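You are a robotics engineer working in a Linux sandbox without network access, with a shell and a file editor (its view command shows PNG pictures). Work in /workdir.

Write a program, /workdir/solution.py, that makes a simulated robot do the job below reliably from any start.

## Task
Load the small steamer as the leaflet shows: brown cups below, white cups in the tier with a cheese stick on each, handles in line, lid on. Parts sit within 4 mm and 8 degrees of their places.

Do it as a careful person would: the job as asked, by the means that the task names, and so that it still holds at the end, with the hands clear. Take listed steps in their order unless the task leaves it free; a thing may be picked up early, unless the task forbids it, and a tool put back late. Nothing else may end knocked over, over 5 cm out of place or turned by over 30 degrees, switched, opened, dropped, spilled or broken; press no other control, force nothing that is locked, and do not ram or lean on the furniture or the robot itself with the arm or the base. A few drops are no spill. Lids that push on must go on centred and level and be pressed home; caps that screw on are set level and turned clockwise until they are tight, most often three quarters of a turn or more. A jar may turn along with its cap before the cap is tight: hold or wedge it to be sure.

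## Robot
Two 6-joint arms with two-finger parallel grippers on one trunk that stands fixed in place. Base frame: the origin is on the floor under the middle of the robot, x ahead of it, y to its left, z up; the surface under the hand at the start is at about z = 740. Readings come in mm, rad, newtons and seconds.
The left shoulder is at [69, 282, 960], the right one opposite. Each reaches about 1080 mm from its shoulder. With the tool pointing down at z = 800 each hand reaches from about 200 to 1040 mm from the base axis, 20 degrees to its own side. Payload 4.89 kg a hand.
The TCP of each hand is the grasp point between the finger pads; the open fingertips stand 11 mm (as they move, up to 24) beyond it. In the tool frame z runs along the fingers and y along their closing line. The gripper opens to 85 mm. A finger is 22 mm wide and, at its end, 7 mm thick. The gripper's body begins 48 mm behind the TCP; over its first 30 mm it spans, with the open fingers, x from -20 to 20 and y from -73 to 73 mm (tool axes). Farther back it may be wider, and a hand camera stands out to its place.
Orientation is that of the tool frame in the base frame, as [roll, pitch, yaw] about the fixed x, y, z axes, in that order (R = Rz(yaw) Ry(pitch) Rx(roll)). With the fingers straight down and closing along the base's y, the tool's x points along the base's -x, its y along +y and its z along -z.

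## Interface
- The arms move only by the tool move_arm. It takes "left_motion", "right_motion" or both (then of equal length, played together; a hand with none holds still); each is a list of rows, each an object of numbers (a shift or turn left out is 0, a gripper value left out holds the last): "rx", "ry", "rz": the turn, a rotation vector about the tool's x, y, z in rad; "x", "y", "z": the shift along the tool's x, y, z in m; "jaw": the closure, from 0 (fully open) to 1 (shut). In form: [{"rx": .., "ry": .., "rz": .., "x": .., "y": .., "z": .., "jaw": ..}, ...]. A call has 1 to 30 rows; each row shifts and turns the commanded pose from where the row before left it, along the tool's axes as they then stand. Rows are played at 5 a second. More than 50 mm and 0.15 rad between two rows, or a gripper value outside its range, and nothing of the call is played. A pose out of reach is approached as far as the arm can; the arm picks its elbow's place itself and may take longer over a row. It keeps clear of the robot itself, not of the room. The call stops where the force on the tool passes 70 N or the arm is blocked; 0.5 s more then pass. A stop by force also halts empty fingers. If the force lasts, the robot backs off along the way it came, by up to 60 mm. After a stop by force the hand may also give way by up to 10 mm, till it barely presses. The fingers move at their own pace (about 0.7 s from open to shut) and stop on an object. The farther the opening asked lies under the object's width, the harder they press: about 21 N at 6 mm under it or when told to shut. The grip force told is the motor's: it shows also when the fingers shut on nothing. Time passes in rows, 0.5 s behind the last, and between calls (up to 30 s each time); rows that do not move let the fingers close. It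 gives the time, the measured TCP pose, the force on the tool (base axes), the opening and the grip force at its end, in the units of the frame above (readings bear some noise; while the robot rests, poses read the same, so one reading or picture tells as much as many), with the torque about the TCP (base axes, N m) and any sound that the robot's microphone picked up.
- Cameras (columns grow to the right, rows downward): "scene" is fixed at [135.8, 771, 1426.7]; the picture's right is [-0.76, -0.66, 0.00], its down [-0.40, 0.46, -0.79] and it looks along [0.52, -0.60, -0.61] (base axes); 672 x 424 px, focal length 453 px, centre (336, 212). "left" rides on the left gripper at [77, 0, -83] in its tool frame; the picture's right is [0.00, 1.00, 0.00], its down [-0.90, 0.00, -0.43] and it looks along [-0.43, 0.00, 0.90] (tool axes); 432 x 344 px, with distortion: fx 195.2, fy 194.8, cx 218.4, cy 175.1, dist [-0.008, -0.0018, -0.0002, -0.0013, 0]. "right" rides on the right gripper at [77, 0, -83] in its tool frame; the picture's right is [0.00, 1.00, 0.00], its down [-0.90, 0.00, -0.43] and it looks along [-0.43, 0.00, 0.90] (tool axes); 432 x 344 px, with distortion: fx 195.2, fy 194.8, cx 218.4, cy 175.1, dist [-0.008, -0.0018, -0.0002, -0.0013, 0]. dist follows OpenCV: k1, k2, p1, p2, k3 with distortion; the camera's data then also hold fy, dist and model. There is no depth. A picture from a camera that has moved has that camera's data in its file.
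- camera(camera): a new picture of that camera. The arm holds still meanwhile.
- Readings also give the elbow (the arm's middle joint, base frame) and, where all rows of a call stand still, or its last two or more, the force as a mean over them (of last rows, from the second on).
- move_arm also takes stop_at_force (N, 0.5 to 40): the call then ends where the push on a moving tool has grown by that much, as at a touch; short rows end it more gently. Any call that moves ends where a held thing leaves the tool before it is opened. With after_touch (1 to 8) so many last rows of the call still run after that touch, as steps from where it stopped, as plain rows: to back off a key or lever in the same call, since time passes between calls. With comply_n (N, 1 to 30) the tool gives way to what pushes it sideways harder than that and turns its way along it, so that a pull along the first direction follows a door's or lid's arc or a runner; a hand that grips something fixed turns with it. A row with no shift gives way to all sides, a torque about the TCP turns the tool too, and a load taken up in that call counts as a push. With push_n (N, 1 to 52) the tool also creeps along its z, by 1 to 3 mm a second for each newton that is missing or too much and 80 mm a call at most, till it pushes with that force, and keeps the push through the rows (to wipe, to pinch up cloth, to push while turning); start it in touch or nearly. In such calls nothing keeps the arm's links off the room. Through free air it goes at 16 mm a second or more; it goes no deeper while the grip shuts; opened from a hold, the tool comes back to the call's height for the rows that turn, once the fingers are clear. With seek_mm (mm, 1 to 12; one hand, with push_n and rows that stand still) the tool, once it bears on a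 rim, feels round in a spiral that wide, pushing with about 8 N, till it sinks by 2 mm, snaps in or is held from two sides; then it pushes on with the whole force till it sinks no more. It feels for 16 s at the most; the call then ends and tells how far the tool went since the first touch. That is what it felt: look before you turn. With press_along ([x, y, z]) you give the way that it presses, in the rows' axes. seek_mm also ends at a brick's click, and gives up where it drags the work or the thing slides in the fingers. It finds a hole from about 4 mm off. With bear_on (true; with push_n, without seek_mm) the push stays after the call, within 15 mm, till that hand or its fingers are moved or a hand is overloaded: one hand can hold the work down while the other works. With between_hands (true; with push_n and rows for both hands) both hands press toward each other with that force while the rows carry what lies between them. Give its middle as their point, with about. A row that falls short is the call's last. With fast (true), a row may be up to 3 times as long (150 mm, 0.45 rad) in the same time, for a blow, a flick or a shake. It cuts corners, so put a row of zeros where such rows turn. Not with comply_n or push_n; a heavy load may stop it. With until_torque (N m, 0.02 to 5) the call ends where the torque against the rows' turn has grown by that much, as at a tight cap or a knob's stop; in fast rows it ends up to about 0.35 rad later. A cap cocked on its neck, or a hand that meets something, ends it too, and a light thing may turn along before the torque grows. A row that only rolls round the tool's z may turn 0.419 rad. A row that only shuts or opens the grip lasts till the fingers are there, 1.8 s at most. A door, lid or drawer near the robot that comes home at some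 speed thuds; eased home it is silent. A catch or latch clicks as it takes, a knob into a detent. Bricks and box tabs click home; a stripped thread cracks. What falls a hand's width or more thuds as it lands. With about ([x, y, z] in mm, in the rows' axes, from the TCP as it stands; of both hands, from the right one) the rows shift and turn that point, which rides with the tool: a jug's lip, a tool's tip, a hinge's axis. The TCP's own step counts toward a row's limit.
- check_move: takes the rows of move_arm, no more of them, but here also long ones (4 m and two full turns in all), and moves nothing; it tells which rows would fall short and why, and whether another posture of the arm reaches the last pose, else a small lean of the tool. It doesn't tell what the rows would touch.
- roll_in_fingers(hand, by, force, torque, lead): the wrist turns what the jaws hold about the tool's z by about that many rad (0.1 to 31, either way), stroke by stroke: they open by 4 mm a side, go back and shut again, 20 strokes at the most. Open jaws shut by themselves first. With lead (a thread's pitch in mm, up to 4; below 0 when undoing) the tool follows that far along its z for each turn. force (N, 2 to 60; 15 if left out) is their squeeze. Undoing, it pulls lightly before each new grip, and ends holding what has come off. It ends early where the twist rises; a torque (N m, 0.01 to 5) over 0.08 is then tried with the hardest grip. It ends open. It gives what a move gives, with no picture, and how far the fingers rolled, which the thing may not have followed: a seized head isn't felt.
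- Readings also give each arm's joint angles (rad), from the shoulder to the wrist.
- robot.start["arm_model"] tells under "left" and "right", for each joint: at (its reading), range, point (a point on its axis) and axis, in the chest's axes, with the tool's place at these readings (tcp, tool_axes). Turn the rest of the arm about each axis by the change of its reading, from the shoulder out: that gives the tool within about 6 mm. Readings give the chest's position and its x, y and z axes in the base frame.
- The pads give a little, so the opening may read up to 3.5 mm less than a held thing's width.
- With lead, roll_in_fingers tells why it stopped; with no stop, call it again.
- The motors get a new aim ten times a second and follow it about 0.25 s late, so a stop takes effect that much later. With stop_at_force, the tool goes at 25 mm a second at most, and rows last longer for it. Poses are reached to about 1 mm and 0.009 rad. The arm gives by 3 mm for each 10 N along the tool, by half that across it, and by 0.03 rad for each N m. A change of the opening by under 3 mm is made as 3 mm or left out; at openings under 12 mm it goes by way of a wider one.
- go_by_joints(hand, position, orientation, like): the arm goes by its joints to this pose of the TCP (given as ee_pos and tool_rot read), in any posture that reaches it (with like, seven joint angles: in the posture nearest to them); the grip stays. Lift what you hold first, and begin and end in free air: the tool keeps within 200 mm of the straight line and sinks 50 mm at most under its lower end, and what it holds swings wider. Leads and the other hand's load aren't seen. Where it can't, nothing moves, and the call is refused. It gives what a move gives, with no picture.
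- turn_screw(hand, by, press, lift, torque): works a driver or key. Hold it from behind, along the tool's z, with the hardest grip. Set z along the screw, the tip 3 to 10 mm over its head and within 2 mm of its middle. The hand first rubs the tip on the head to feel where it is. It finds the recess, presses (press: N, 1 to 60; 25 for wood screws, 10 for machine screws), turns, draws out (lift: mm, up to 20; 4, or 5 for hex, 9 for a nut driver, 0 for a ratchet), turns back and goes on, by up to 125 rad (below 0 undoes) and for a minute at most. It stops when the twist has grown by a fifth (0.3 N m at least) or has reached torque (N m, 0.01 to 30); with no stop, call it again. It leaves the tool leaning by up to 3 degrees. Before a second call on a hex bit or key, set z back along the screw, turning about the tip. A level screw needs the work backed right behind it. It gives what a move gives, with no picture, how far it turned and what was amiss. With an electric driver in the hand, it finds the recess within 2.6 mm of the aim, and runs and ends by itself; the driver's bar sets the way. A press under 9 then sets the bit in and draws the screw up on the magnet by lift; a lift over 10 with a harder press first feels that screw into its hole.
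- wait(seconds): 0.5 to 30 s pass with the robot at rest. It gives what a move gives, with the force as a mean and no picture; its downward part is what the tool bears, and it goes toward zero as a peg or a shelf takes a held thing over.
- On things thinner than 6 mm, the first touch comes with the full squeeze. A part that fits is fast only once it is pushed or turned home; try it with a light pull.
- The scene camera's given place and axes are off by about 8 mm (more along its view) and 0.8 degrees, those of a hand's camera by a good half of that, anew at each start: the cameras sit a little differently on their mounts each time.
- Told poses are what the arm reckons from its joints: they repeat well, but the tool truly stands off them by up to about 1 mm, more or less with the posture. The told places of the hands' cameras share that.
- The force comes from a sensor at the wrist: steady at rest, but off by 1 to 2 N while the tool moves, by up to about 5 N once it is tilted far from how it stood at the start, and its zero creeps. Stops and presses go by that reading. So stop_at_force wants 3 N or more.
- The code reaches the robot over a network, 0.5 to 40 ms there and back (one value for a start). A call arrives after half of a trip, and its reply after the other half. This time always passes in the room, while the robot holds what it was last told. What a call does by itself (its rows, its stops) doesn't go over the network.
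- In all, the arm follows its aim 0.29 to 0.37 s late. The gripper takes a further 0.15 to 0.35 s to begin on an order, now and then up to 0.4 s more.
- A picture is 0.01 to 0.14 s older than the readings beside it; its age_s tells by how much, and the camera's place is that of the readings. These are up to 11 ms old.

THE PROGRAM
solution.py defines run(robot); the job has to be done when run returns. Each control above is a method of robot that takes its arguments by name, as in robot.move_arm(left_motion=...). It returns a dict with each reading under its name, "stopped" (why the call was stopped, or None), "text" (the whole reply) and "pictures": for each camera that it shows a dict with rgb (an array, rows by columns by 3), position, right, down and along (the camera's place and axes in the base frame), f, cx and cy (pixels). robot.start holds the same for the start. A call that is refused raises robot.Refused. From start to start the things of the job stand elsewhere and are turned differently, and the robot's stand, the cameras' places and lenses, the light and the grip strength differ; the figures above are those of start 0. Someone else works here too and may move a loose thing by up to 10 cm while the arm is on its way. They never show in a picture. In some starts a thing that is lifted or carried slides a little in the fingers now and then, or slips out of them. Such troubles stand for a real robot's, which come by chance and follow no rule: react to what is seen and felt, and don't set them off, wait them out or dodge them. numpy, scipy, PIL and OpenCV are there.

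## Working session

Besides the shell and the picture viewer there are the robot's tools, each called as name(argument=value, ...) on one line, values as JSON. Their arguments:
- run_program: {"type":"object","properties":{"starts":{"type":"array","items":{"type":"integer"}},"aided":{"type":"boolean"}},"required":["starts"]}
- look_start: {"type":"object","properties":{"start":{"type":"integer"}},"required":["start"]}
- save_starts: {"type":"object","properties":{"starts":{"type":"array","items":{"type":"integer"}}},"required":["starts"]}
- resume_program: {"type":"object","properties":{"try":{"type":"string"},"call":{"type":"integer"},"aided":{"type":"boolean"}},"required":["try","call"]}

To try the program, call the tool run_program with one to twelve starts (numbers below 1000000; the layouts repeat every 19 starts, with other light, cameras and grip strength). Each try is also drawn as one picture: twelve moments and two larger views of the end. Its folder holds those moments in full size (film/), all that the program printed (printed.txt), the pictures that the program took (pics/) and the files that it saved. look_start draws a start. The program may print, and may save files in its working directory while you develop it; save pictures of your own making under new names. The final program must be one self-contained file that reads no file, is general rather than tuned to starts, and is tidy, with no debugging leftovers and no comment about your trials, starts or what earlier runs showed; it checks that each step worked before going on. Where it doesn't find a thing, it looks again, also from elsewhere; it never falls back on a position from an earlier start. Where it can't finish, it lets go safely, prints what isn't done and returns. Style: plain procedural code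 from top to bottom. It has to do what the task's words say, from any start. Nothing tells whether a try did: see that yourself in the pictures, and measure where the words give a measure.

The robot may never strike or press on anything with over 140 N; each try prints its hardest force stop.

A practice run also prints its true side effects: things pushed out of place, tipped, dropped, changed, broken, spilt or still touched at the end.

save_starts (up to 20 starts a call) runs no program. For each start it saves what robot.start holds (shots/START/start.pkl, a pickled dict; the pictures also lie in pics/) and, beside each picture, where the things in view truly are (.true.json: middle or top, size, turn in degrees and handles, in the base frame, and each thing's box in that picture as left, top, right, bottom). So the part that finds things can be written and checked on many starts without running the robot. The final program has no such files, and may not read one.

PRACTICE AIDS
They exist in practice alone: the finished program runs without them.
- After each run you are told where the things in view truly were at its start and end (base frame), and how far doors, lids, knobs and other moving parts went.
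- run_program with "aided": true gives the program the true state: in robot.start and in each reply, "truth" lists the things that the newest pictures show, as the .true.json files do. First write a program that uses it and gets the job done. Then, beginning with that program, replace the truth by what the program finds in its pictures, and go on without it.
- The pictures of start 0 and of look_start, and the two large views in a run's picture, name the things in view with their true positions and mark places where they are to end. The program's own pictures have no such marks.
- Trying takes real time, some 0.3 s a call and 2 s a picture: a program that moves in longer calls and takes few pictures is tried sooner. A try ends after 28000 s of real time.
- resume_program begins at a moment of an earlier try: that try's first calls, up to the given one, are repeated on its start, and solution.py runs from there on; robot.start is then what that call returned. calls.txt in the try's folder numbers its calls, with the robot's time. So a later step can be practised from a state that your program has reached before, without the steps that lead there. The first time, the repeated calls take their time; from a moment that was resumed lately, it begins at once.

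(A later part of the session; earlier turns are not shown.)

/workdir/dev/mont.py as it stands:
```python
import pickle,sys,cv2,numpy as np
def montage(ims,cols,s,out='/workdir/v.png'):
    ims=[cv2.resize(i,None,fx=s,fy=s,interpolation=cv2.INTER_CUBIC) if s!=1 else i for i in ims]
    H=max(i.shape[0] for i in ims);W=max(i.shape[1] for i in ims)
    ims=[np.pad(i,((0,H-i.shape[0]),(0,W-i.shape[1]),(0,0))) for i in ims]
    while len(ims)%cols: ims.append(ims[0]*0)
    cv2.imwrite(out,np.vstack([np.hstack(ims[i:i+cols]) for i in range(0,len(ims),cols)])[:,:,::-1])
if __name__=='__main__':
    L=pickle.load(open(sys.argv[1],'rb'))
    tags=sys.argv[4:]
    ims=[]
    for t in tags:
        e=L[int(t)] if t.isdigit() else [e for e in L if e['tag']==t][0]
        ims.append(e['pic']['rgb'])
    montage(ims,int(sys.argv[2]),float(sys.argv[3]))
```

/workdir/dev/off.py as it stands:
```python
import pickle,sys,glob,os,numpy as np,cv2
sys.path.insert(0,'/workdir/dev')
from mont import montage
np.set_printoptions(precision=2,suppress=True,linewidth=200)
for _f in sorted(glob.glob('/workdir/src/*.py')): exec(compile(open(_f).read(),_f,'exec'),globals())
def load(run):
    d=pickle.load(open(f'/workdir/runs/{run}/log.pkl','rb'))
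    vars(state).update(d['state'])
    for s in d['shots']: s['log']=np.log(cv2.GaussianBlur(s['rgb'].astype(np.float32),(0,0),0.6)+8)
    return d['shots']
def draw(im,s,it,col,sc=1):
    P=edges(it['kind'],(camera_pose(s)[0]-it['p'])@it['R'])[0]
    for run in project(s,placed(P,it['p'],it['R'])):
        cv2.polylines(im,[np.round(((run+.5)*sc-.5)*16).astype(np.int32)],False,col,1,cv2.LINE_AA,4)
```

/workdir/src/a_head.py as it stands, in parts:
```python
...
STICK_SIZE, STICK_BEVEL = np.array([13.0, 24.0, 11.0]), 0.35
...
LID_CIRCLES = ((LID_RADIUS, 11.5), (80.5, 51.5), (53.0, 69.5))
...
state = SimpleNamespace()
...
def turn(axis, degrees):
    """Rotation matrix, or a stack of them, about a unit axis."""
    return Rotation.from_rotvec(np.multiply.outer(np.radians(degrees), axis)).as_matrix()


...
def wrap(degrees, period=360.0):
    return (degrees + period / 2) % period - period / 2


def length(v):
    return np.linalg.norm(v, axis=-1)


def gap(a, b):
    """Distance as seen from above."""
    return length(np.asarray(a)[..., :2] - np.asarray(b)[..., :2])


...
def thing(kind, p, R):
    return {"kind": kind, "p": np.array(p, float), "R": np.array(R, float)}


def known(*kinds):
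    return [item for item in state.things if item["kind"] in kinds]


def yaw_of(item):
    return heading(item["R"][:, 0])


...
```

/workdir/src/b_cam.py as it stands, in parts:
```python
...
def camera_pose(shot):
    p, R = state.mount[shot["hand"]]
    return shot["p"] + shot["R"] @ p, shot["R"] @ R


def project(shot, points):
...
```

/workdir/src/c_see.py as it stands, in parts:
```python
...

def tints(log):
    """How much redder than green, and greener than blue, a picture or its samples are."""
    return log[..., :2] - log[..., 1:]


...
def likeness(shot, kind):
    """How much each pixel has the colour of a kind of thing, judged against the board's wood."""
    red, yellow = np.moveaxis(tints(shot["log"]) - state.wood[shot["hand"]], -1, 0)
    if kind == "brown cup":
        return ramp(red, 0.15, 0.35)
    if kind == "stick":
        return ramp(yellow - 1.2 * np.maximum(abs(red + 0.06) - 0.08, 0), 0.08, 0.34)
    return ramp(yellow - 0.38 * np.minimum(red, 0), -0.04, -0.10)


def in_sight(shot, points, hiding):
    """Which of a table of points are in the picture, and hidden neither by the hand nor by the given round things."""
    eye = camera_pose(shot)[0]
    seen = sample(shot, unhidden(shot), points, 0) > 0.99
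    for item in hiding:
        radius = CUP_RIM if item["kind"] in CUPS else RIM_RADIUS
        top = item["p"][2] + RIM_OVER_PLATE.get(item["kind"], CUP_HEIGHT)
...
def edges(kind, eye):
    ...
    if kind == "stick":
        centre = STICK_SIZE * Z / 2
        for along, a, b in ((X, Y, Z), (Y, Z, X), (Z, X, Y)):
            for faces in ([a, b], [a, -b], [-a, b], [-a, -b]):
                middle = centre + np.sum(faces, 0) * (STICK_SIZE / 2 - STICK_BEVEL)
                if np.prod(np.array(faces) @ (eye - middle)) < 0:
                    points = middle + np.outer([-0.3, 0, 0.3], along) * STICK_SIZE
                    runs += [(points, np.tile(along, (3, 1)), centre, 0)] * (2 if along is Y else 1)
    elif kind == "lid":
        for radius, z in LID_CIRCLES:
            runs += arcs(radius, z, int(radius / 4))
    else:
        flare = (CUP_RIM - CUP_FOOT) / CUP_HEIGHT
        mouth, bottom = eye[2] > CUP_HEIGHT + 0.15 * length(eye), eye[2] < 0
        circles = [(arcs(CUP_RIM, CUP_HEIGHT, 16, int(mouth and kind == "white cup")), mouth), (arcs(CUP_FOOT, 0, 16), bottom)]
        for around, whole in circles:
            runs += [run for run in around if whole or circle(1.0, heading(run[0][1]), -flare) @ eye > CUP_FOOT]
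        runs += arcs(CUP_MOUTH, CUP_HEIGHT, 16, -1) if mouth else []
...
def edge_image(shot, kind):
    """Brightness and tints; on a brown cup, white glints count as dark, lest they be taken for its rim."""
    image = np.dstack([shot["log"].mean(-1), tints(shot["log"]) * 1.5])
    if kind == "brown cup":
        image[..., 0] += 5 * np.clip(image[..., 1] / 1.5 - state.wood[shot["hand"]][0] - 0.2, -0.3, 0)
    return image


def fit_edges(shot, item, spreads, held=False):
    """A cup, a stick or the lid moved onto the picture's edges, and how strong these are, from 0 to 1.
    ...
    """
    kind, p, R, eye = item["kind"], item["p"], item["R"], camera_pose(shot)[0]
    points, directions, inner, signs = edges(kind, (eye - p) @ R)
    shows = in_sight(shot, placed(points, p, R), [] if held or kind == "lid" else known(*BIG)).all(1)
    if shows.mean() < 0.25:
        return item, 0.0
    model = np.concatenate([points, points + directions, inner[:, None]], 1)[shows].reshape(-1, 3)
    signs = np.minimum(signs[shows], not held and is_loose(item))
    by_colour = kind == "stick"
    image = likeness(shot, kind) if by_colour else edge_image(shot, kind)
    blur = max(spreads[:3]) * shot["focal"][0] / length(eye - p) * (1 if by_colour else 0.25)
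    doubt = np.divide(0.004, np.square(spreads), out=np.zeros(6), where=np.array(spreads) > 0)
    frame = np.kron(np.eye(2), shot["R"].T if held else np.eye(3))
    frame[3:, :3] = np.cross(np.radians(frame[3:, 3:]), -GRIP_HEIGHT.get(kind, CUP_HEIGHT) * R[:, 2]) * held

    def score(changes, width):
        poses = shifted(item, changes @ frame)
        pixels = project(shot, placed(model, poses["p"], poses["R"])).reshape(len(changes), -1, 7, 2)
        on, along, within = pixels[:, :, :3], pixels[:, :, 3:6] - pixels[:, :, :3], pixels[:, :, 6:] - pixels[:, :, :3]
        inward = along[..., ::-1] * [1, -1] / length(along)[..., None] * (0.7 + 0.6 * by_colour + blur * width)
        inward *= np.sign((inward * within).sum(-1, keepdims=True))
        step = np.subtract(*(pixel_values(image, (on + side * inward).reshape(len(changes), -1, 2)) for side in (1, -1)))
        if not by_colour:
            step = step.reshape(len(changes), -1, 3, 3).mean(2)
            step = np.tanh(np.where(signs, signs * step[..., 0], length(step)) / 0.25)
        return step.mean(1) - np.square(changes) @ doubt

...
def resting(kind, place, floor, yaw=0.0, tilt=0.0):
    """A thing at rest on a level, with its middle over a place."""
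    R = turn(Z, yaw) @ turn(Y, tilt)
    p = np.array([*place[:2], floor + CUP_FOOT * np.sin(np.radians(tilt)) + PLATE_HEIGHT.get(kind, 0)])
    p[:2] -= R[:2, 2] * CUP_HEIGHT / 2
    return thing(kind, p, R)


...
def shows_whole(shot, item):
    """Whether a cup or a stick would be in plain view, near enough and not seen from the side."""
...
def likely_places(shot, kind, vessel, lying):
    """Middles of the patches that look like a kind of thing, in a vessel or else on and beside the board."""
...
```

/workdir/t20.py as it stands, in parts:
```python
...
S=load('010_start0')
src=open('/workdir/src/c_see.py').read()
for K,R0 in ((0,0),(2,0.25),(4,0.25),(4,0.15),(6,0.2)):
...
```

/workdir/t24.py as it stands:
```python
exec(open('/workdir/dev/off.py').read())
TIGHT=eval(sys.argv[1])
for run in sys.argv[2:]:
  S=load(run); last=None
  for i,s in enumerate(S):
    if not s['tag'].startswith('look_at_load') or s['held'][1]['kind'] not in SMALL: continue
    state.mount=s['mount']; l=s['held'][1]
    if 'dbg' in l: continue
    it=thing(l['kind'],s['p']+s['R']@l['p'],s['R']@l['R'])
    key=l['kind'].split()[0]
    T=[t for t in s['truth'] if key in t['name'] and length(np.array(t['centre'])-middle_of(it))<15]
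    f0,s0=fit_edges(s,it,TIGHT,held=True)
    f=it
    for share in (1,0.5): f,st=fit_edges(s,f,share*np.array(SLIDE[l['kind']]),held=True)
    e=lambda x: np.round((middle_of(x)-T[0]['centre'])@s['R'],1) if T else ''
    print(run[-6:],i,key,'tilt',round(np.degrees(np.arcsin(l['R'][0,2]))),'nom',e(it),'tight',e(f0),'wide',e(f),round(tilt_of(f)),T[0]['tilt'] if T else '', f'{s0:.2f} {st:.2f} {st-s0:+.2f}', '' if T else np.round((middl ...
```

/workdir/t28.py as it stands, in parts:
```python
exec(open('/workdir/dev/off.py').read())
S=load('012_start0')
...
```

run_program(starts=[0,1,2,3], aided=true)

```text
start 0: the program ran to its end; ended at 875 s after 470 calls; force stops 0; side effects: none; picture: runs/015_start0/film.png
truly, at the start (base frame, mm): small steamer pot middle [776.0, 78.0, 814.0], turned -90.0 degrees; small steamer tier middle [779.0, 393.0, 785.0], turned -68.0 degrees; small steamer lid middle [779.0, -227.0, 806.0], turned -90.0 degrees; brown batter cup middle [551.0, 323.0, 767.0], turned -90.0 degrees; white batter cup middle [554.0, -128.0, 767.0], turned -50.0 degrees; cheese stick middle [553.0, 200.0, 757.0], turned -11.0 degrees; brown batter cup middle [531.0, 422.0, 767.0], turned -95.0 degrees; white batter cup middle [516.0, -242.0, 767.0], turned 36.0 degrees; cheese stick middle [618.0, 147.0, 757.0], turned -2.0 degrees; brown batter cup middle [515.0, 507.0, 767.0], turned -131.0 degrees; white batter cup middle [522.0, -331.0, 767.0], turned -92.0 degrees; cheese stick middle [533.0, 112.0, 757.0], turned -27.0 degrees; brown batter cup middle [629.0, 323.0, 767.0], turned -90.0 degrees; white batter cup middle [627.0, -107.0, 767.0], turned 85.0 degrees; cheese stick middle [515.0, 198.0, 757.0], turned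 -102.0 degrees; brown batter cup middle [629.0, 403.0, 767.0], turned -90.0 degrees
truly, at the end (base frame, mm): small steamer pot middle [776.0, 78.0, 814.0], turned -90.0 degrees; small steamer tier middle [776.0, 79.0, 900.0], turned -90.0 degrees; small steamer lid middle [776.0, 79.0, 978.0], turned 165.0 degrees; purple puto pack middle [696.0, -635.0, 762.0], turned 3.0 degrees
Trouble: the white cup was not gripped.
Trouble: the white cup is not where it was.
Trouble: the stick cannot be gripped as planned.
cpu 61.7

start 1: the program ran to its end; ended at 895 s after 463 calls; force stops 0; side effects: none; picture: runs/015_start1/film.png
truly, at the start (base frame, mm): small steamer pot middle [876.0, 78.0, 814.0], turned -90.0 degrees; small steamer tier middle [879.0, 393.0, 785.0], turned -68.0 degrees; small steamer lid middle [879.0, -227.0, 806.0], turned -90.0 degrees; brown batter cup middle [655.0, 304.0, 767.0], turned -78.0 degrees; white batter cup middle [618.0, -105.0, 767.0], turned 154.0 degrees; cheese stick middle [734.0, 127.0, 757.0], turned -43.0 degrees; brown batter cup middle [623.0, 390.0, 767.0], turned -25.0 degrees; white batter cup middle [651.0, -247.0, 767.0], turned -90.0 degrees; cheese stick middle [734.0, 182.0, 757.0], turned -157.0 degrees; brown batter cup middle [651.0, 483.0, 767.0], turned -90.0 degrees; white batter cup middle [651.0, -327.0, 767.0], turned -90.0 degrees; cheese stick middle [671.0, -46.0, 757.0], turned 160.0 degrees; brown batter cup middle [729.0, 323.0, 767.0], turned -90.0 degrees; white batter cup middle [729.0, -167.0, 767.0], turned -90.0 degrees; cheese stick middle [676.0, 2.0, 757.0], turned -136.0 degrees; brown batter cup middle [729.0, 403.0, 767.0], turned -90.0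 degrees
truly, at the end (base frame, mm): small steamer pot middle [876.0, 78.0, 814.0], turned -90.0 degrees; small steamer tier middle [875.0, 78.0, 900.0], turned -90.0 degrees; small steamer lid middle [874.0, 77.0, 978.0], turned -75.0 degrees; white batter cup middle [926.0, 109.0, 886.0], turned -34.0 degrees; cheese stick middle [824.0, 48.0, 901.0], turned -150.0 degrees; white batter cup middle [926.0, 48.0, 886.0], turned -173.0 degrees; cheese stick middle [872.0, 17.0, 901.0], turned -91.0 degrees; white batter cup middle [873.0, 18.0, 886.0], turned -121.0 degrees; white batter cup middle [875.0, 138.0, 886.0], turned -113.0 degrees; cheese stick middle [926.0, 49.0, 901.0], turned 150.0 degrees; white batter cup middle [823.0, 108.0, 886.0], turned -91.0 degrees; cheese stick middle [824.0, 108.0, 901.0], turned 149.0 degrees; white batter cup middle [822.0, 50.0, 886.0], turned -127.0 degrees; cheese stick middle [926.0, 108.0, 901.0], turned -150.0 degrees
Trouble: the white cup was not gripped.
Trouble: the white cup is not where it was.
Trouble: the left hand did not get to [874. 137. 984.]: stopped in row 5 (left hand): the held thing left the tool; the commanded pose is now the measured one.
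cpu 62.6

start 2: the program ran to its end; ended at 1260 s after 590 calls; force stops 0; side effects: none; picture: runs/015_start2/film.png
truly, at the start (base frame, mm): small steamer pot middle [873.0, -62.0, 814.0], turned -91.0 degrees; small steamer tier middle [879.0, 252.0, 785.0], turned -69.0 degrees; small steamer lid middle [873.0, -368.0, 806.0], turned -91.0 degrees; brown batter cup middle [650.0, 185.0, 767.0], turned -91.0 degrees; white batter cup middle [633.0, -346.0, 767.0], turned 83.0 degrees; cheese stick middle [665.0, -8.0, 757.0], turned -99.0 degrees; brown batter cup middle [651.0, 265.0, 767.0], turned -91.0 degrees; white batter cup middle [649.0, -231.0, 767.0], turned -7.0 degrees; cheese stick middle [669.0, 125.0, 757.0], turned -15.0 degrees; brown batter cup middle [651.0, 345.0, 767.0], turned -91.0 degrees; white batter cup middle [616.0, -477.0, 767.0], turned -145.0 degrees; cheese stick middle [627.0, -24.0, 757.0], turned 148.0 degrees; brown batter cup middle [728.0, 184.0, 767.0], turned -91.0 degrees; white batter cup middle [724.0, -306.0, 767.0], turned -91.0 degrees; cheese stick middle [681.0, -52.0, 757.0], turned 19.0 degrees; brown batter cup middle [729.0, 264.0, 767.0], turned -91.0 degrees
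truly, at the end (base frame, mm): small steamer pot middle [873.0, -62.0, 814.0], turned -91.0 degrees; small steamer tier middle [874.0, -61.0, 900.0], turned -90.0 degrees; small steamer lid middle [873.0, -368.0, 806.0], turned -91.0 degrees; white batter cup middle [874.0, -1.0, 886.0], turned 130.0 degrees; cheese stick middle [648.0, -173.0, 757.0], turned -103.0 degrees; white batter cup middle [926.0, -31.0, 886.0], turned 52.0 degrees; cheese stick middle [925.0, -32.0, 901.0], turned 29.0 degrees; white batter cup middle [925.0, -91.0, 886.0], turned -159.0 degrees; cheese stick middle [627.0, -24.0, 757.0], turned 148.0 degrees; white batter cup middle [822.0, -92.0, 886.0], turned -15.0 degrees; cheese stick middle [925.0, -91.0, 901.0], turned 150.0 degrees; white batter cup middle [821.0, -31.0, 886.0], turned -68.0 degrees; cheese stick middle [730.0, -33.0, 757.0], turned -14.0 degrees; white batter cup middle [873.0, -121.0, 886.0], turned -173.0 degrees; cheese stick middle [630.0, 29.0, 757.0], turned -83.0 degrees
Trouble: the white cup was not gripped.
Trouble: the stick is not where it was.
Trouble: the stick does not show in the fingers.
Trouble: the stick does not show in the fingers.
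Trouble: the stick does not show in the fingers.
Trouble: the stick does not show in the fingers.
Trouble: the stick does not show in the fingers.
Trouble: the stick does not show in the fingers.
Trouble: the stick does not show in the fingers.
Trouble: the stick does not show in the fingers.
Trouble: the stick does not show in the fingers.
Trouble: the stick does not show in the fingers.
Trouble: the stick does not show in the fingers.
Trouble: the stick does not show in the fingers.
Trouble: the stick does not show in the fingers.
Trouble: the stick does not show in the fingers.
Trouble: the stick does not show in the fingers.
Trouble: the stick does not show in the fingers.
Trouble: the stick does not show in the fingers.
Trouble: the stick does not show in the fingers.
Trouble: the stick does not show in the fingers.
Trouble: the stick does not show in the fingers.
Stopped: placing the stick keeps failing. Not done: stick, lid.
cpu 81.8

start 3: the program ran to its end; ended at 781 s after 407 calls; force stops 0; side effects: none; picture: runs/015_start3/film.png
truly, at the start (base frame, mm): small steamer pot middle [865.0, -72.0, 814.0], turned 177.0 degrees; small steamer tier middle [779.0, 293.0, 785.0], turned -68.0 degrees; small steamer lid middle [779.0, -327.0, 806.0], turned -90.0 degrees; brown batter cup middle [551.0, 223.0, 767.0], turned -90.0 degrees; white batter cup middle [554.0, -219.0, 767.0], turned -27.0 degrees; cheese stick middle [544.0, 33.0, 757.0], turned -114.0 degrees; brown batter cup middle [515.0, 91.0, 767.0], turned 15.0 degrees; white batter cup middle [529.0, -341.0, 767.0], turned -68.0 degrees; cheese stick middle [610.0, 70.0, 757.0], turned -163.0 degrees; brown batter cup middle [551.0, 383.0, 767.0], turned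 -90.0 degrees; white batter cup middle [553.0, -446.0, 767.0], turned 95.0 degrees; cheese stick middle [610.0, 1.0, 757.0], turned 169.0 degrees; brown batter cup middle [629.0, 223.0, 767.0], turned -90.0 degrees; white batter cup middle [532.0, -92.0, 767.0], turned -26.0 degrees; cheese stick middle [611.0, -92.0, 757.0], turned 77.0 degrees; brown batter cup middle [575.0, 303.0, 767.0], turned 111.0 degrees
truly, at the end (base frame, mm): small steamer pot middle [865.0, -72.0, 814.0], turned 177.0 degrees; small steamer tier middle [865.0, -71.0, 900.0], turned -3.0 degrees; small steamer lid middle [865.0, -71.0, 978.0], turned -93.0 degrees; brown batter cup middle [892.0, -125.0, 837.0], turned 161.0 degrees; white batter cup middle [838.0, -17.0, 886.0], turned 73.0 degrees; white batter cup middle [892.0, -124.0, 886.0], turned -15.0 degrees; cheese stick middle [892.0, -124.0, 901.0], turned 117.0 degrees; white batter cup middle [898.0, -21.0, 886.0], turned 9.0 degrees; white batter cup middle [926.0, -74.0, 886.0], turned -22.0 degrees; cheese stick middle [898.0, -21.0, 901.0], turned 58.0 degrees; white batter cup middle [805.0, -68.0, 886.0], turned -71.0 degrees; white batter cup middle [831.0, -121.0, 886.0], turned -123.0 degrees; cheese stick middle [925.0, -74.0, 901.0], turned -3.0 degrees
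cpu 50.2
```

View /workdir/runs/015_start0/film.png

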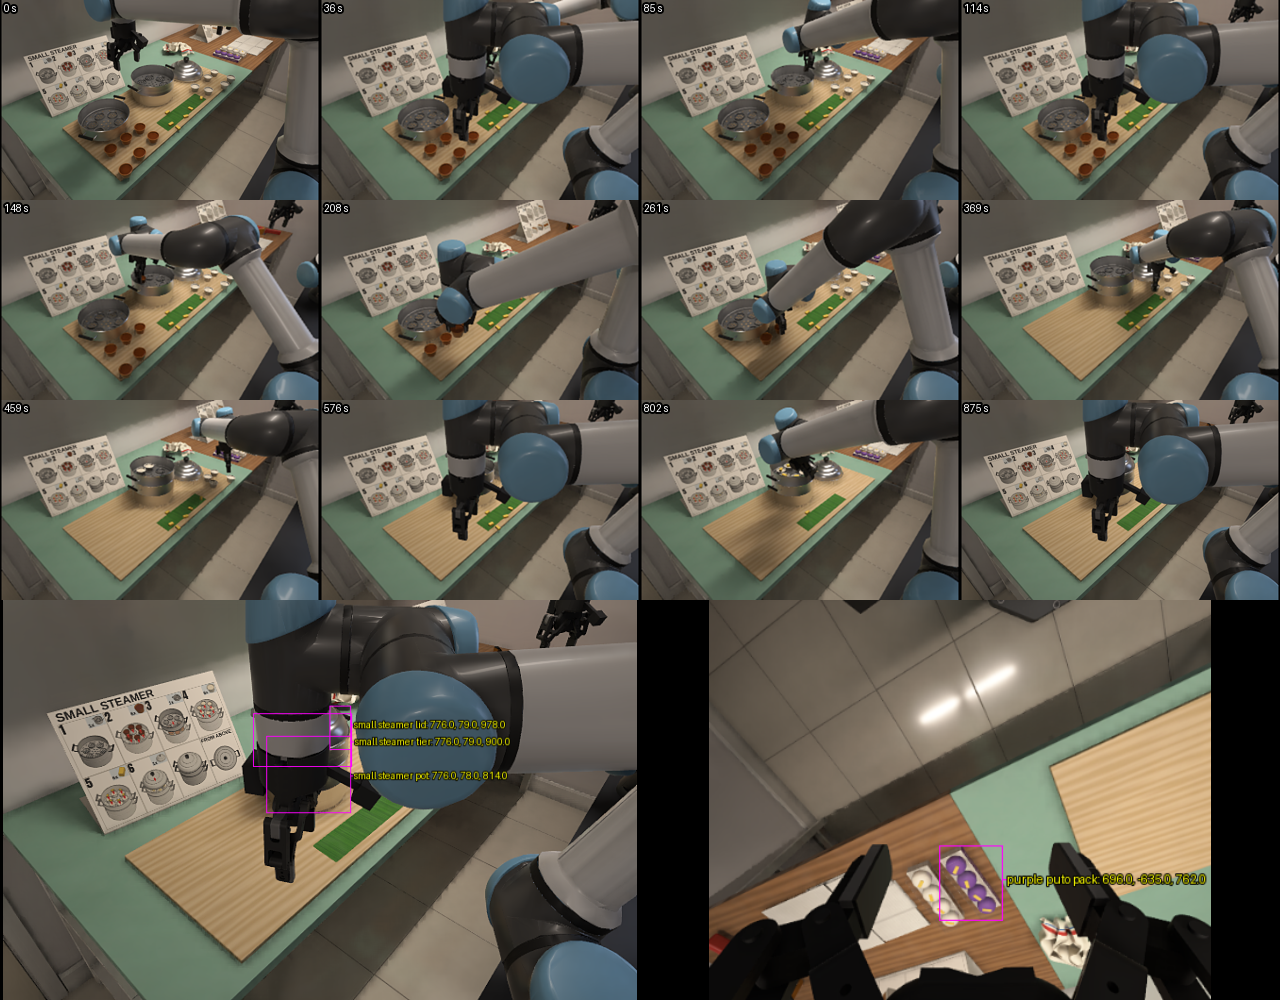

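```bash
cd /workdir; cat > tt.sh <<'EOF'
# usage: tt.sh run [before] [after] [max]  : context around troubles
grep -v "meas True" /workdir/runs/$1/trace.txt | grep -B${2:-4} -A${3:-0} -m${4:-6} "TROUBLE" | cut -c1-175
EOF
sh tt.sh 015_start0 4 7; echo; sh tt.sh 015_start1 4 0
```

```text
[218 s49 417]   item [ 0.3  0.8 -0.2] white cup [828.   49.7 871. ] [0.6, 1.0] err[ 1.  -0.3  0. ] tilt 0/0 GOAL d[0.2 0.6 0. ] yaw+0.0
[218 s49 417] PICK left white cup [ 515.7 -242.   752. ] handicap 0.0 tilt 5 w 48.6
[222 s50 428]   item [ 0.2 -0.5  0. ] white cup [ 515.8 -242.4  752. ] [0.58, 1.0] err[-0.2 -0.4  0. ] tilt 0/0 
[224 s50 430]   STOP row 2 (left hand): the force on the tool cha [516.2, -242.5, 798.8] [0.3, 0.3, 0.0] 66.3
[225 s50 435] TROUBLE the white cup was not gripped
[225 s50 435] RECOVER
[230 s51 447]   insp lid [ 778.9 -226.3  752. ] 0 err[-0.1  0.7  0.5] tilt 0/0 
[233 s52 455]   insp tier [775.5  79.5 870.6] 0 err[-0.5  0.5 -0. ] yaw-0 tilt 0/0 GOAL d[-0.1  0.9 -0.3] yaw-0.1
[233 s52 455] PICK left white cup [ 515.8 -242.4  752. ] handicap 0.02 tilt 15 w 48.6
[236 s53 460]   + NEW white cup [ 569.5 -211.5  752. ] [0.43, 0.93] err[-0.5 -0.5  0. ] tilt 0/0
[236 s53 460]   - GONE white cup [ 515.8 -242.4  752. ] [0.58, 1.0] err[-54.2 -31.4   0. ] tilt 0/0
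[236 s53 460] TROUBLE the white cup is not where it was
[236 s53 460] RECOVER
[240 s54 470]   insp lid [ 779.4 -226.   752. ] 0 err[0.4 1.  0.5] tilt 0/0 
[243 s55 480]   insp tier [775.5  79.1 870.7] 0 err[-0.5  0.1  0.1] yaw-0 tilt 0/0 GOAL d[-0.1  0.9 -0.3] yaw-0.1
[243 s55 480] PICK left white cup [ 569.5 -211.5  752. ] handicap 0.01 tilt 10 w 48.6
[246 s56 485]   item [-0.3  0.1  0. ] white cup [ 569.2 -211.4  752. ] [0.58, 1.0] err[-0.8 -0.4  0. ] tilt 0/0 
[249 s56 492]   jaw 41.1 -> 48.0 20.6 N z 790.1 F [0.2, 0.4, 0.6]
[253 s57 498]   load [ 0. -0.  0.] [-0.  0.  0.] white cup [775.9 139.3 956.9] [0.7, 0.72] err[-0.2  0.2 -0.1] tilt 0/0
--
[380 s80 713]   jaw 19.0 -> 18.7 0.1 N z 922.3 F [0.1, 0.6, 0.3]
[383 s81 715]   item [-0.8  0.2 -0. ] stick [775.1 139.1 895.3] [0.93, 1.0] err[ 1.1  0.1 -0.2] yaw+0 tilt 0/0 GOAL d[-0.7  0.1  0. ] yaw+0.4
[383 s81 715] PICK left stick [553.5 198.8 752. ] handicap 0.0 tilt 5 w 13.0
[386 s82 720]   item [-1.6  0.2  0. ] stick [551.9 199.  752. ] [0.53, 1.0] err[-1.1 -1.   0.5] yaw+7 tilt 0/0 
[386 s82 720] TROUBLE the stick cannot be gripped as planned
[386 s82 720] RECOVER
[390 s83 729]   insp lid [ 779.2 -225.8  752. ] 0 err[0.2 1.2 0.5] tilt 0/0 
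[393 s84 738]   insp tier [775.5  79.2 871. ] 0 err[-0.5  0.2  0.4] yaw-0 tilt 0/0 GOAL d[-0.1  0.9 -0.3] yaw-0.1
[394 s84 743] PICK right stick [515.3 198.  752. ] handicap 0.0 tilt 5 w 13.0
[397 s85 749]   item [-1.3  0.2  0. ] stick [514.  198.3 752. ] [0.62, 1.0] err[-1.   0.3  0.5] yaw-6 tilt 0/0 
[400 s85 754]   jaw 11.0 -> 12.9 3.4 N z 779.7 F [0.4, 0.2, 0.4]
[404 s86 760]   load [-0. -0.  0.] [-0. -0.  0.] stick [775.   19.5 954.8] [0.92, 0.0] err[-0.1  0.5  0.3] yaw+1 tilt 0/0

[259 s55 519] PICK right white cup [ 728.9 -327.3  752. ] handicap 0.62 tilt 15 w 48.6
[262 s56 523]   item [0.4 0.3 0. ] white cup [ 729.2 -327.1  752. ] [0.54, 1.0] err[-143.8 -345.1 -119. ] tilt 0/0 
[265 s56 531]   jaw 41.1 -> 41.2 0.0 N z 797.4 F [-1.4, 0.5, 0.4]
[266 s56 532]   jaw 66.6 -> 67.2 0.0 N z 797.5 F [-1.3, 0.4, 0.2]
[267 s56 533] TROUBLE the white cup was not gripped
--
[272 s58 540]   insp tier [873.8  77.7 870.6] 0 err[-1.2 -0.3 -0. ] yaw-0 tilt 0/0 GOAL d[-1.5  0.6  0.5] yaw+0.1
[272 s58 540] PICK right white cup [ 729.2 -327.1  752. ] handicap 0.0 tilt 0 w 48.6
[275 s59 548]   + NEW white cup [ 723.9 -236.3  752. ] [0.64, 1.0] err[-149.1 -254.3 -119. ] tilt 0/0
[275 s59 548]   - GONE white cup [ 729.2 -327.1  752. ] [0.54, 1.0] err[-143.8 -345.1 -119. ] tilt 0/0
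[275 s59 548] TROUBLE the white cup is not where it was
--
[338 s71 674] PICK left stick [666.8 -44.7 752. ] handicap 0.02 tilt 10 w 13.0
[341 s72 680]   item [ 2.4 -2.5  0. ] stick [669.2 -47.3 752. ] [0.53, 1.0] err[-1.8 -1.3  0.5] yaw+8 tilt 0/0 
[344 s72 686]   jaw 11.0 -> 12.9 8.1 N z 779.2 F [0.6, 1.2, 0.1]
[347 s72 689]   STOP row 5 (left hand): the held thing left the t [726.1, 4.9, 967.3] [1.1, 0.5, -0.1] 10.4
[347 s72 690] TROUBLE the left hand did not get to [874. 137. 984.]: stopped in row 5 (left hand): the held thing left the tool; the commanded pose is now the measured one
```

```bash
cd /workdir && sh tt.sh 015_start2 7 0 4; grep "jaw 11" runs/015_start*/trace.txt | awk '{print $1,$8,$9}' | sed 's/runs.015_//; s/.trace.txt:.[0-9]*//' | tr '\n' ';'
```

```text
[221 s49 456]   load [-0. -0. -0.] [-0. -0.  0.] white cup [ 874.3 -122.2  955.6] [0.66, 0.68] err[-50.8 -31.1  84.6] tilt 0/0
[225 s49 465]   jaw 54.6 -> 55.2 0.2 N z 909.5 F [0.1, -0.6, -0.5]
[228 s50 467]   item [-0.2 -0.9 -1.2] white cup [ 873.2 -121.4  869.7] [0.67, 0.98] err[-51.8 -30.4  -1.3] tilt 0/0 GOAL d[0.1 0.2 0. ] yaw+0.0
[228 s50 467] PICK right white cup [ 632.5 -346.5  752. ] handicap 0.42 tilt 35 w 48.6
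[231 s51 472]   item [ 0.5 -0.   0. ] white cup [ 633.  -346.5  752. ] [0.49, 1.0] err[-0.  -0.5  0. ] tilt 0/0 
[234 s51 478]   jaw 41.1 -> 41.2 0.0 N z 794.9 F [1.5, 0.4, -0.6]
[235 s51 480]   jaw 66.6 -> 67.3 0.1 N z 795.0 F [0.9, 0.1, -0.7]
[236 s51 480] TROUBLE the white cup was not gripped
--
[315 s67 628]   item [0.2 0.4 0. ] stick [670.3 125.4 752. ] [0.65, 1.0] err[1.3 0.4 0.5] yaw-1 tilt 0/0 
[318 s67 634]   jaw 11.0 -> 12.7 8.4 N z 780.0 F [0.7, -0.1, -0.9]
[322 s68 640]   load [-2.9 -1.   4.9] [-0.7  1.4 -0.5] stick [927.3 -32.  951.8] [0.59, 0.76] err[ 1.2  0.2 -5.7] yaw-0 tilt 2/0
[326 s68 650]   jaw 19.0 -> 19.2 0.0 N z 926.4 F [-0.3, -0.5, -0.4]
[329 s69 652]   item [-0.1  0.6  0.5] stick [925.8 -30.9 896.3] [0.65, 1.0] err[0.8 1.1 0.8] yaw+0 tilt 0/0 GOAL d[0. 0. 0.] yaw+0.0
[330 s69 658] PICK right stick [665.2  -8.7 752. ] handicap 0.02 tilt 10 w 13.0
[333 s70 663]   - GONE stick [665.2  -8.7 752. ] [0.87, 1.0] err[ 0.2 -0.7  0.5] yaw-3 tilt 0/0
[333 s70 663] TROUBLE the stick is not where it was
[333 s70 663] RECOVER
[336 s71 667]   insp lid [ 873.1 -367.8  752. ] 0 err[0.1 0.2 0.5] tilt 0/0 
[339 s72 678]   insp tier [872.4 -62.2 870.7] 0 err[-1.6 -1.2  0.1] yaw-1 tilt 0/0 GOAL d[0.9 1.4 0.5] yaw+0.6
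[346 s75 692]   + NEW stick [669.8  -7.  752. ] [0.45, 1.0] err[4.8 1.  0.5] yaw-64 tilt 0/0
[346 s75 692] PICK right stick [667.  -10.8 752. ] handicap 0.02 tilt 10 w 13.0
[349 s76 695]   item [1.5 5.7 0. ] stick [668.6  -5.1 752. ] [0.47, 1.0] err[3.6 2.9 0.5] yaw-4 tilt 0/0 
[352 s76 701]   jaw 11.0 -> 12.7 11.9 N z 779.7 F [0.2, -0.1, 0.1]
[356 s77 706] TROUBLE the stick does not show in the fingers
[356 s77 706] RECOVER
[360 s78 717]   insp lid [ 871.4 -367.5  752. ] 0 err[-1.6  0.5  0.5] tilt 0/0 
[363 s79 720]   insp tier [873.3 -61.6 870.3] 0 err[-0.7 -0.6 -0.3] yaw-1 tilt 0/0 GOAL d[0.9 1.4 0.5] yaw+0.6
[367 s80 733] TROUBLE the stick does not show in the fingers
start0 5.3 N;start0 4.1 N;start0 4.6 N;start0 3.7 N;start0 3.4 N;start0 4.8 N;start0 4.0 N;start1 9.3 N;start1 5.8 N;start1 8.1 N;start1 5.4 N;start1 7.8 N;start1 8.5 N;start1 8.9 N;start1 9.1 N;start2 6.8 N;start2 8.4 N;start2 11.9 N;start3 10.9 N;start3 11.5 N;start3 11.3 N;start3 9.4 N;start3 10.9 N;
```

```bash
cd /workdir && cat > t29.py <<'EOF'
# crops round a world point or the held load: run shot[:x,y] ...
exec(open('/workdir/dev/off.py').read())
S=load(sys.argv[1]); ims=[]
for a in sys.argv[2:]:
    i,*xy=a.replace(':',',').split(','); s=S[int(i)]; state.mount=s['mount']
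    state.things=s['things']
    pt=np.array([*map(float,xy[:2]),float(xy[2]) if len(xy)>2 else 757]) if xy else s['p']+s['R']@s['held'][1]['p']
    c=project(s,pt[None])[0].astype(int); h=int(os.environ.get('H',50)); sc=int(300/2/h*1.0+.5)
    crop=lambda im,k: cv2.copyMakeBorder(im,h*k,h*k,h*k,h*k,0)[c[1]*k:(c[1]+2*h)*k,c[0]*k:(c[0]+2*h)*k]
    im=cv2.resize(s['rgb'],None,fx=sc,fy=sc,interpolation=cv2.INTER_CUBIC)
    ims.append(crop(im,sc).copy()); cv2.putText(ims[-1],i,(4,18),0,0.6,(255,255,0),2)
    lk=likeness(s,os.environ.get('K','stick'))
    ims.append(crop(cv2.cvtColor(cv2.resize((lk*255).astype(np.uint8),None,fx=sc,fy=sc),cv2.COLOR_GRAY2RGB),sc).copy())
montage(ims,6,1)
EOF
rm v.png; python t29.py 015_start2 68 70:665,-8 75:665,-8 76:665,-8 77 80
```

```text
(no output)
```

View /workdir/v.png

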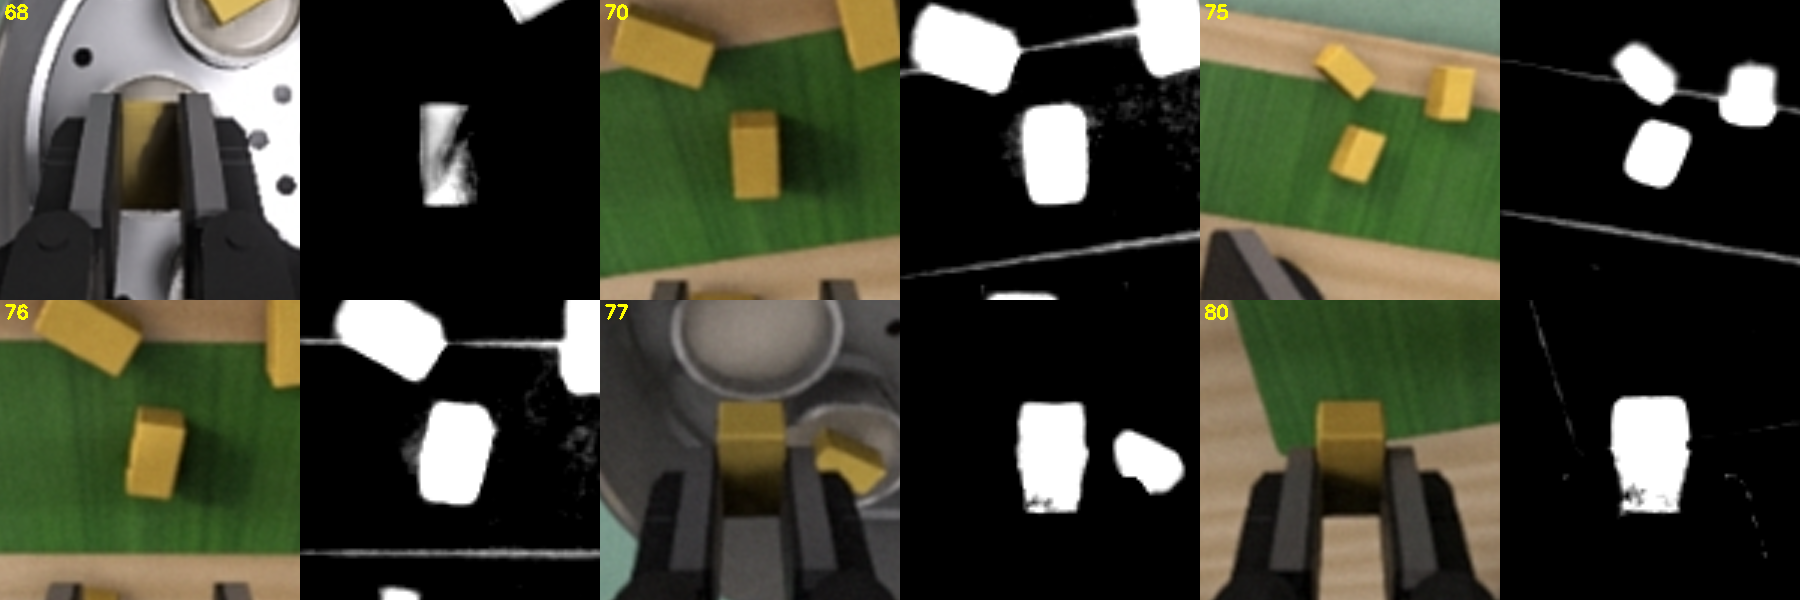

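```bash
cd /workdir && python - <<'EOF'
s=open('src/c_see.py').read()
old=s[s.index("    if kind == \"stick\":\n        centre = STICK_SIZE"):s.index("    elif kind == \"lid\":\n        for radius, z in LID_CIRCLES")]
new='''    if kind == "stick":
        centre = STICK_SIZE * Z / 2
        for along, a, b in ((X, Y, Z), (Y, Z, X), (Z, X, Y)):
            for faces in np.array([[a, b], [a, -b], [-a, b], [-a, -b]]):
                middle = centre + faces.sum(0) * (STICK_SIZE / 2 - STICK_BEVEL)
                facing = faces @ (eye - middle) / length(eye)
                if facing.prod() < 0 or INNER and along is not Z and facing.min() > 0.15:
                    for shift in (-0.2, 0.2) if along is Y else (0,):
                        points = middle + np.outer(shift + np.array([-1, 0, 1]) * (0.14 if shift else 0.28), along) * STICK_SIZE
                        runs.append((points, np.tile(along, (3, 1)), centre, 0))
'''
s=s.replace(old,new)
s=s.replace('''    by_colour = kind == "stick"
    image = likeness(shot, kind) if by_colour else edge_image(shot, kind)
    blur = max(spreads[:3]) * shot["focal"][0] / length(eye - p) * (1 if by_colour else 0.25)
''','''    image, contrast = edge_image(shot, kind), CONTRAST if kind == "stick" else 0.25
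    blur = max(spreads[:3]) * shot["focal"][0] / length(eye - p) * (BLUR if kind == "stick" else 0.25)
''')
s=s.replace("(0.7 + 0.6 * by_colour + blur * width)","(0.7 + WIDE * (kind == 'stick') + blur * width)")
s=s.replace('''        if not by_colour:
            step = step.reshape(len(changes), -1, 3, 3).mean(2)
            step = np.tanh(np.where(signs, signs * step[..., 0], length(step)) / 0.25)
''','''        step = step.reshape(len(changes), -1, 3, 3).mean(2)
        step = np.tanh(np.where(signs, signs * step[..., 0], length(step)) / contrast)
''')
s=s.replace("def tints(log):","INNER, CONTRAST, BLUR, WIDE = 1, 0.6, 0.5, 0.2\n\n\ndef tints(log):")
open('src/c_see.py','w').write(s)
EOF
cat > t30.py <<'EOF'
exec(open('/workdir/dev/off.py').read())
import copy
CASES=[]
for run in ['015_start0','015_start1','015_start2','015_start3']:
  S=load(run); st=copy.copy(vars(state))
  for i,s in enumerate(S):
    if not s['truth'] or i<14 or s['held']: continue
    vars(state).update(mount=s['mount'],things=s['things'],done=s['done'],held=None)
    for t in s['truth']:
        if 'stick' in t['name'] and t['tilt']<5 and t['centre'][2] in (757,758,901):
            it=thing('stick',[*t['centre'][:2],752 if t['centre'][2]<800 else 895.6],turn(Z,t['yaw']))
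            r=length(it['p']-camera_pose(s)[0])
            if shows_whole(s,it) and r<400:
                v=None if t['centre'][2]<800 else known('tier')[0]
                P=[p for p in likely_places(s,'stick',v,False) if gap(p,it['p'])<8]
                if P: CASES.append((run,i,s,dict(vars(state)),it,P[0],r))
rng=np.random.default_rng(0)
near=[c for c in CASES if c[-1]<220]; far=[c for c in CASES if c[-1]>=220]
near=[near[i] for i in rng.permutation(len(near))[:90]]; far=[far[i] for i in rng.permutation(len(far))[:40]]
print(len(CASES),len(near),len(far))
for INNER,CONTRAST,BLUR,WIDE in eval(sys.argv[1]):
  txt=''
  for G in (near,far):
    L=[]
    for run,i,s,st,it,place,r in G:
        vars(state).update(st)
        spot=place+(place-camera_pose(s)[0])*0
        f=max((fit_edges(s,resting('stick',place,it['p'][2],y),[2,2,0,0,0,30]) for y in (0,60,120)),key=lambda f:f[1])[0]
        f,k=fit_edges(s,f,[1.5,1.5,0,0,0,8])
        L.append([gap(f['p'],it['p']),abs(wrap(yaw_of(f)-yaw_of(it),180)),k])
    L=np.array(L); txt+=f" | pos {np.percentile(L[:,0],[50,90,100]).round(1)} yaw {np.percentile(L[:,1],[50,90,100]).round(1)} str {np.percentile(L[:,2],[0,5,50])}"
  print(INNER,CONTRAST,BLUR,WIDE,txt,flush=True)
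EOF
python t30.py "[(1,.6,.5,.2),(0,.6,.5,.2),(1,.3,.5,.2),(1,1.2,.5,.2),(1,.6,.25,0)]"
```

```text
187 52 40
1 0.6 0.5 0.2  | pos [0.5 1.  1.7] yaw [0.5 2.1 2.8] str [0.49 0.51 0.66] | pos [0.9 1.7 2.9] yaw [0.9 2.4 6.2] str [0.5  0.51 0.66]
0 0.6 0.5 0.2  | pos [0.6 1.4 1.6] yaw [0.6 2.3 4.1] str [0.5  0.51 0.67] | pos [1.1 2.1 3.6] yaw [0.9 3.5 6.8] str [0.5  0.5  0.67]
1 0.3 0.5 0.2  | pos [0.4 1.  1.8] yaw [0.6 1.3 2.9] str [0.78 0.8  0.9 ] | pos [0.8 1.6 3.1] yaw [1.  2.  3.6] str [0.78 0.8  0.9 ]
1 1.2 0.5 0.2  | pos [0.5 1.1 1.7] yaw [0.5 2.3 4.9] str [0.26 0.27 0.38] | pos [0.9 1.8 2.8] yaw [0.9 2.7 6.9] str [0.27 0.28 0.39]
1 0.6 0.25 0  | pos [0.5 1.2 1.6] yaw [0.6 2.3 4.5] str [0.4  0.42 0.57] | pos [0.9 1.7 2.8] yaw [0.7 2.  2.8] str [0.42 0.43 0.57]
```

```bash
cd /workdir && python t30.py "[(1,.25,.25,0),(1,.25,.5,0)]"; sed -i 's/^INNER, CONTRAST, BLUR, WIDE = .*/INNER, CONTRAST, BLUR, WIDE = 1, 0.25, 0.25, 0/' src/c_see.py; python t24.py "[0.6,0.4,0.6,0.7,0.7,0]" 015_start0 015_start1 015_start2 015_start3 | grep stick | awk '!($1=="start2" && $2>80)'
```

```text
187 52 40
1 0.25 0.25 0  | pos [0.4 1.1 1.7] yaw [0.5 1.5 3.7] str [0.75 0.78 0.89] | pos [0.9 1.6 3. ] yaw [0.8 2.  2.8] str [0.76 0.78 0.9 ]
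1 0.25 0.5 0  | pos [0.4 1.1 1.7] yaw [0.5 1.5 3.7] str [0.75 0.79 0.89] | pos [0.9 1.6 3. ] yaw [0.8 2.1 2.8] str [0.77 0.78 0.9 ]
start0 70 stick tilt -5 nom  tight  wide  2  0.91 0.94 +0.04 [-0.8 -0.3 -0.8]
start0 73 stick tilt -5 nom  tight  wide  0  0.93 0.94 +0.01 [-0.4  0.2  1.1]
start0 76 stick tilt 10 nom  tight  wide  5  0.87 0.97 +0.11 [-1.  -0.3  1.6]
start0 80 stick tilt 5 nom [-0.8 -0.6  0.9] tight [-0.2 -0.7  1.4] wide [-0.9 -0.8  1.7] 3 0 0.91 0.93 +0.02 
start0 86 stick tilt -5 nom [ 0.   0.5 -0.3] tight [0.5 0.5 0.1] wide [ 1.4  0.4 -0.2] 4 0 0.86 0.88 +0.03 
start0 89 stick tilt 5 nom [-1.1 -0.1 -0.1] tight [-0.1  0.4  0.2] wide [ 1.7 -0.5 -1.5] 3 0 0.69 0.88 +0.19 
start0 92 stick tilt 25 nom [ 0.4  0.5 -0.1] tight [ 0.7 -0.4  0.1] wide [ 1.7  0.5 -1. ] 6 0 0.89 0.99 +0.11 
start1 67 stick tilt 25 nom  tight  wide  0  0.98 0.98 +0.00 [ 0.  -0.1  0.7]
start1 70 stick tilt 35 nom [-1.4 -0.2  0.2] tight [-1.  -0.2  0.4] wide [-1.  -0.2  0.4] 0 1 0.95 0.95 +0.00 
start1 77 stick tilt -10 nom [0.4 0.  0.5] tight [ 0.2 -0.   0.4] wide [ 1.1  0.4 -1.3] 5 0 0.81 0.83 +0.02 
start1 80 stick tilt -10 nom [-1.   0.2  0.7] tight [-0.1  0.2  1.2] wide [ 0.2 -0.1  0.8] 0 0 0.85 0.86 +0.01 
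start1 83 stick tilt -15 nom [-0.5 -0.4 -0.5] tight [-0.7 -0.4 -0.5] wide [-0.2 -0.5 -0.6] 2 0 0.92 0.93 +0.01 
start1 86 stick tilt -5 nom  tight  wide  3  0.76 0.79 +0.04 [ 1.3 -0.1 -2.9]
start1 89 stick tilt 35 nom [-0.4  0.1 -1. ] tight [-0.4  0.2 -0.9] wide [-0.4  0.2 -0.9] 0 0 0.94 0.94 +0.00 
start2 65 stick tilt 25 nom [0.9 0.2 0.1] tight [-0.  -0.2 -0.6] wide [ 0.8  0.3 -1.6] 5 0 0.90 0.96 +0.06 
start2 68 stick tilt 35 nom [ 0.  -0.   0.2] tight [0.2 0.2 0.3] wide [0.3 0.4 0.5] 1 0 0.96 0.97 +0.00 
start2 77 stick tilt -10 nom [-3.6  0.2  1.3] tight [-2.6  0.2  2.4] wide [-1.2  0.2  1.5] 4 1 0.76 0.83 +0.07 
start2 80 stick tilt -10 nom [-3.2  0.2  0.5] tight [-2.2  0.1  1.6] wide [ 0.6  0.2 -0.3] 6 1 0.70 0.89 +0.19 
start3 61 stick tilt 35 nom  tight  wide  0  0.98 0.98 +0.00 [-0.4 -0.3 -0.1]
start3 64 stick tilt 15 nom [-0.5 -0.1 -0.6] tight [ 0.1 -0.1 -0. ] wide [-0.4 -0.1  0.8] 2 1 0.97 0.98 +0.01 
start3 67 stick tilt -25 nom [1.  0.2 0.1] tight [ 0.3  0.5 -1.3] wide [-0.2  0.1 -0.9] 2 3 0.88 0.97 +0.09 
start3 70 stick tilt -5 nom [ 0.1 -0.3 -0.5] tight [ 0.7 -0.5 -0.2] wide [ 1.9 -0.6 -1.1] 5 0 0.85 0.91 +0.06 
start3 73 stick tilt -10 nom [-0.9  0.4  0.2] tight [-0.8  0.6  0.4] wide [-0.2  0.7  0.2] 2 0 0.91 0.92 +0.01 
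start3 76 stick tilt -20 nom  tight  wide  2  0.93 0.94 +0.01 [-0.   0.4  0.2]
```

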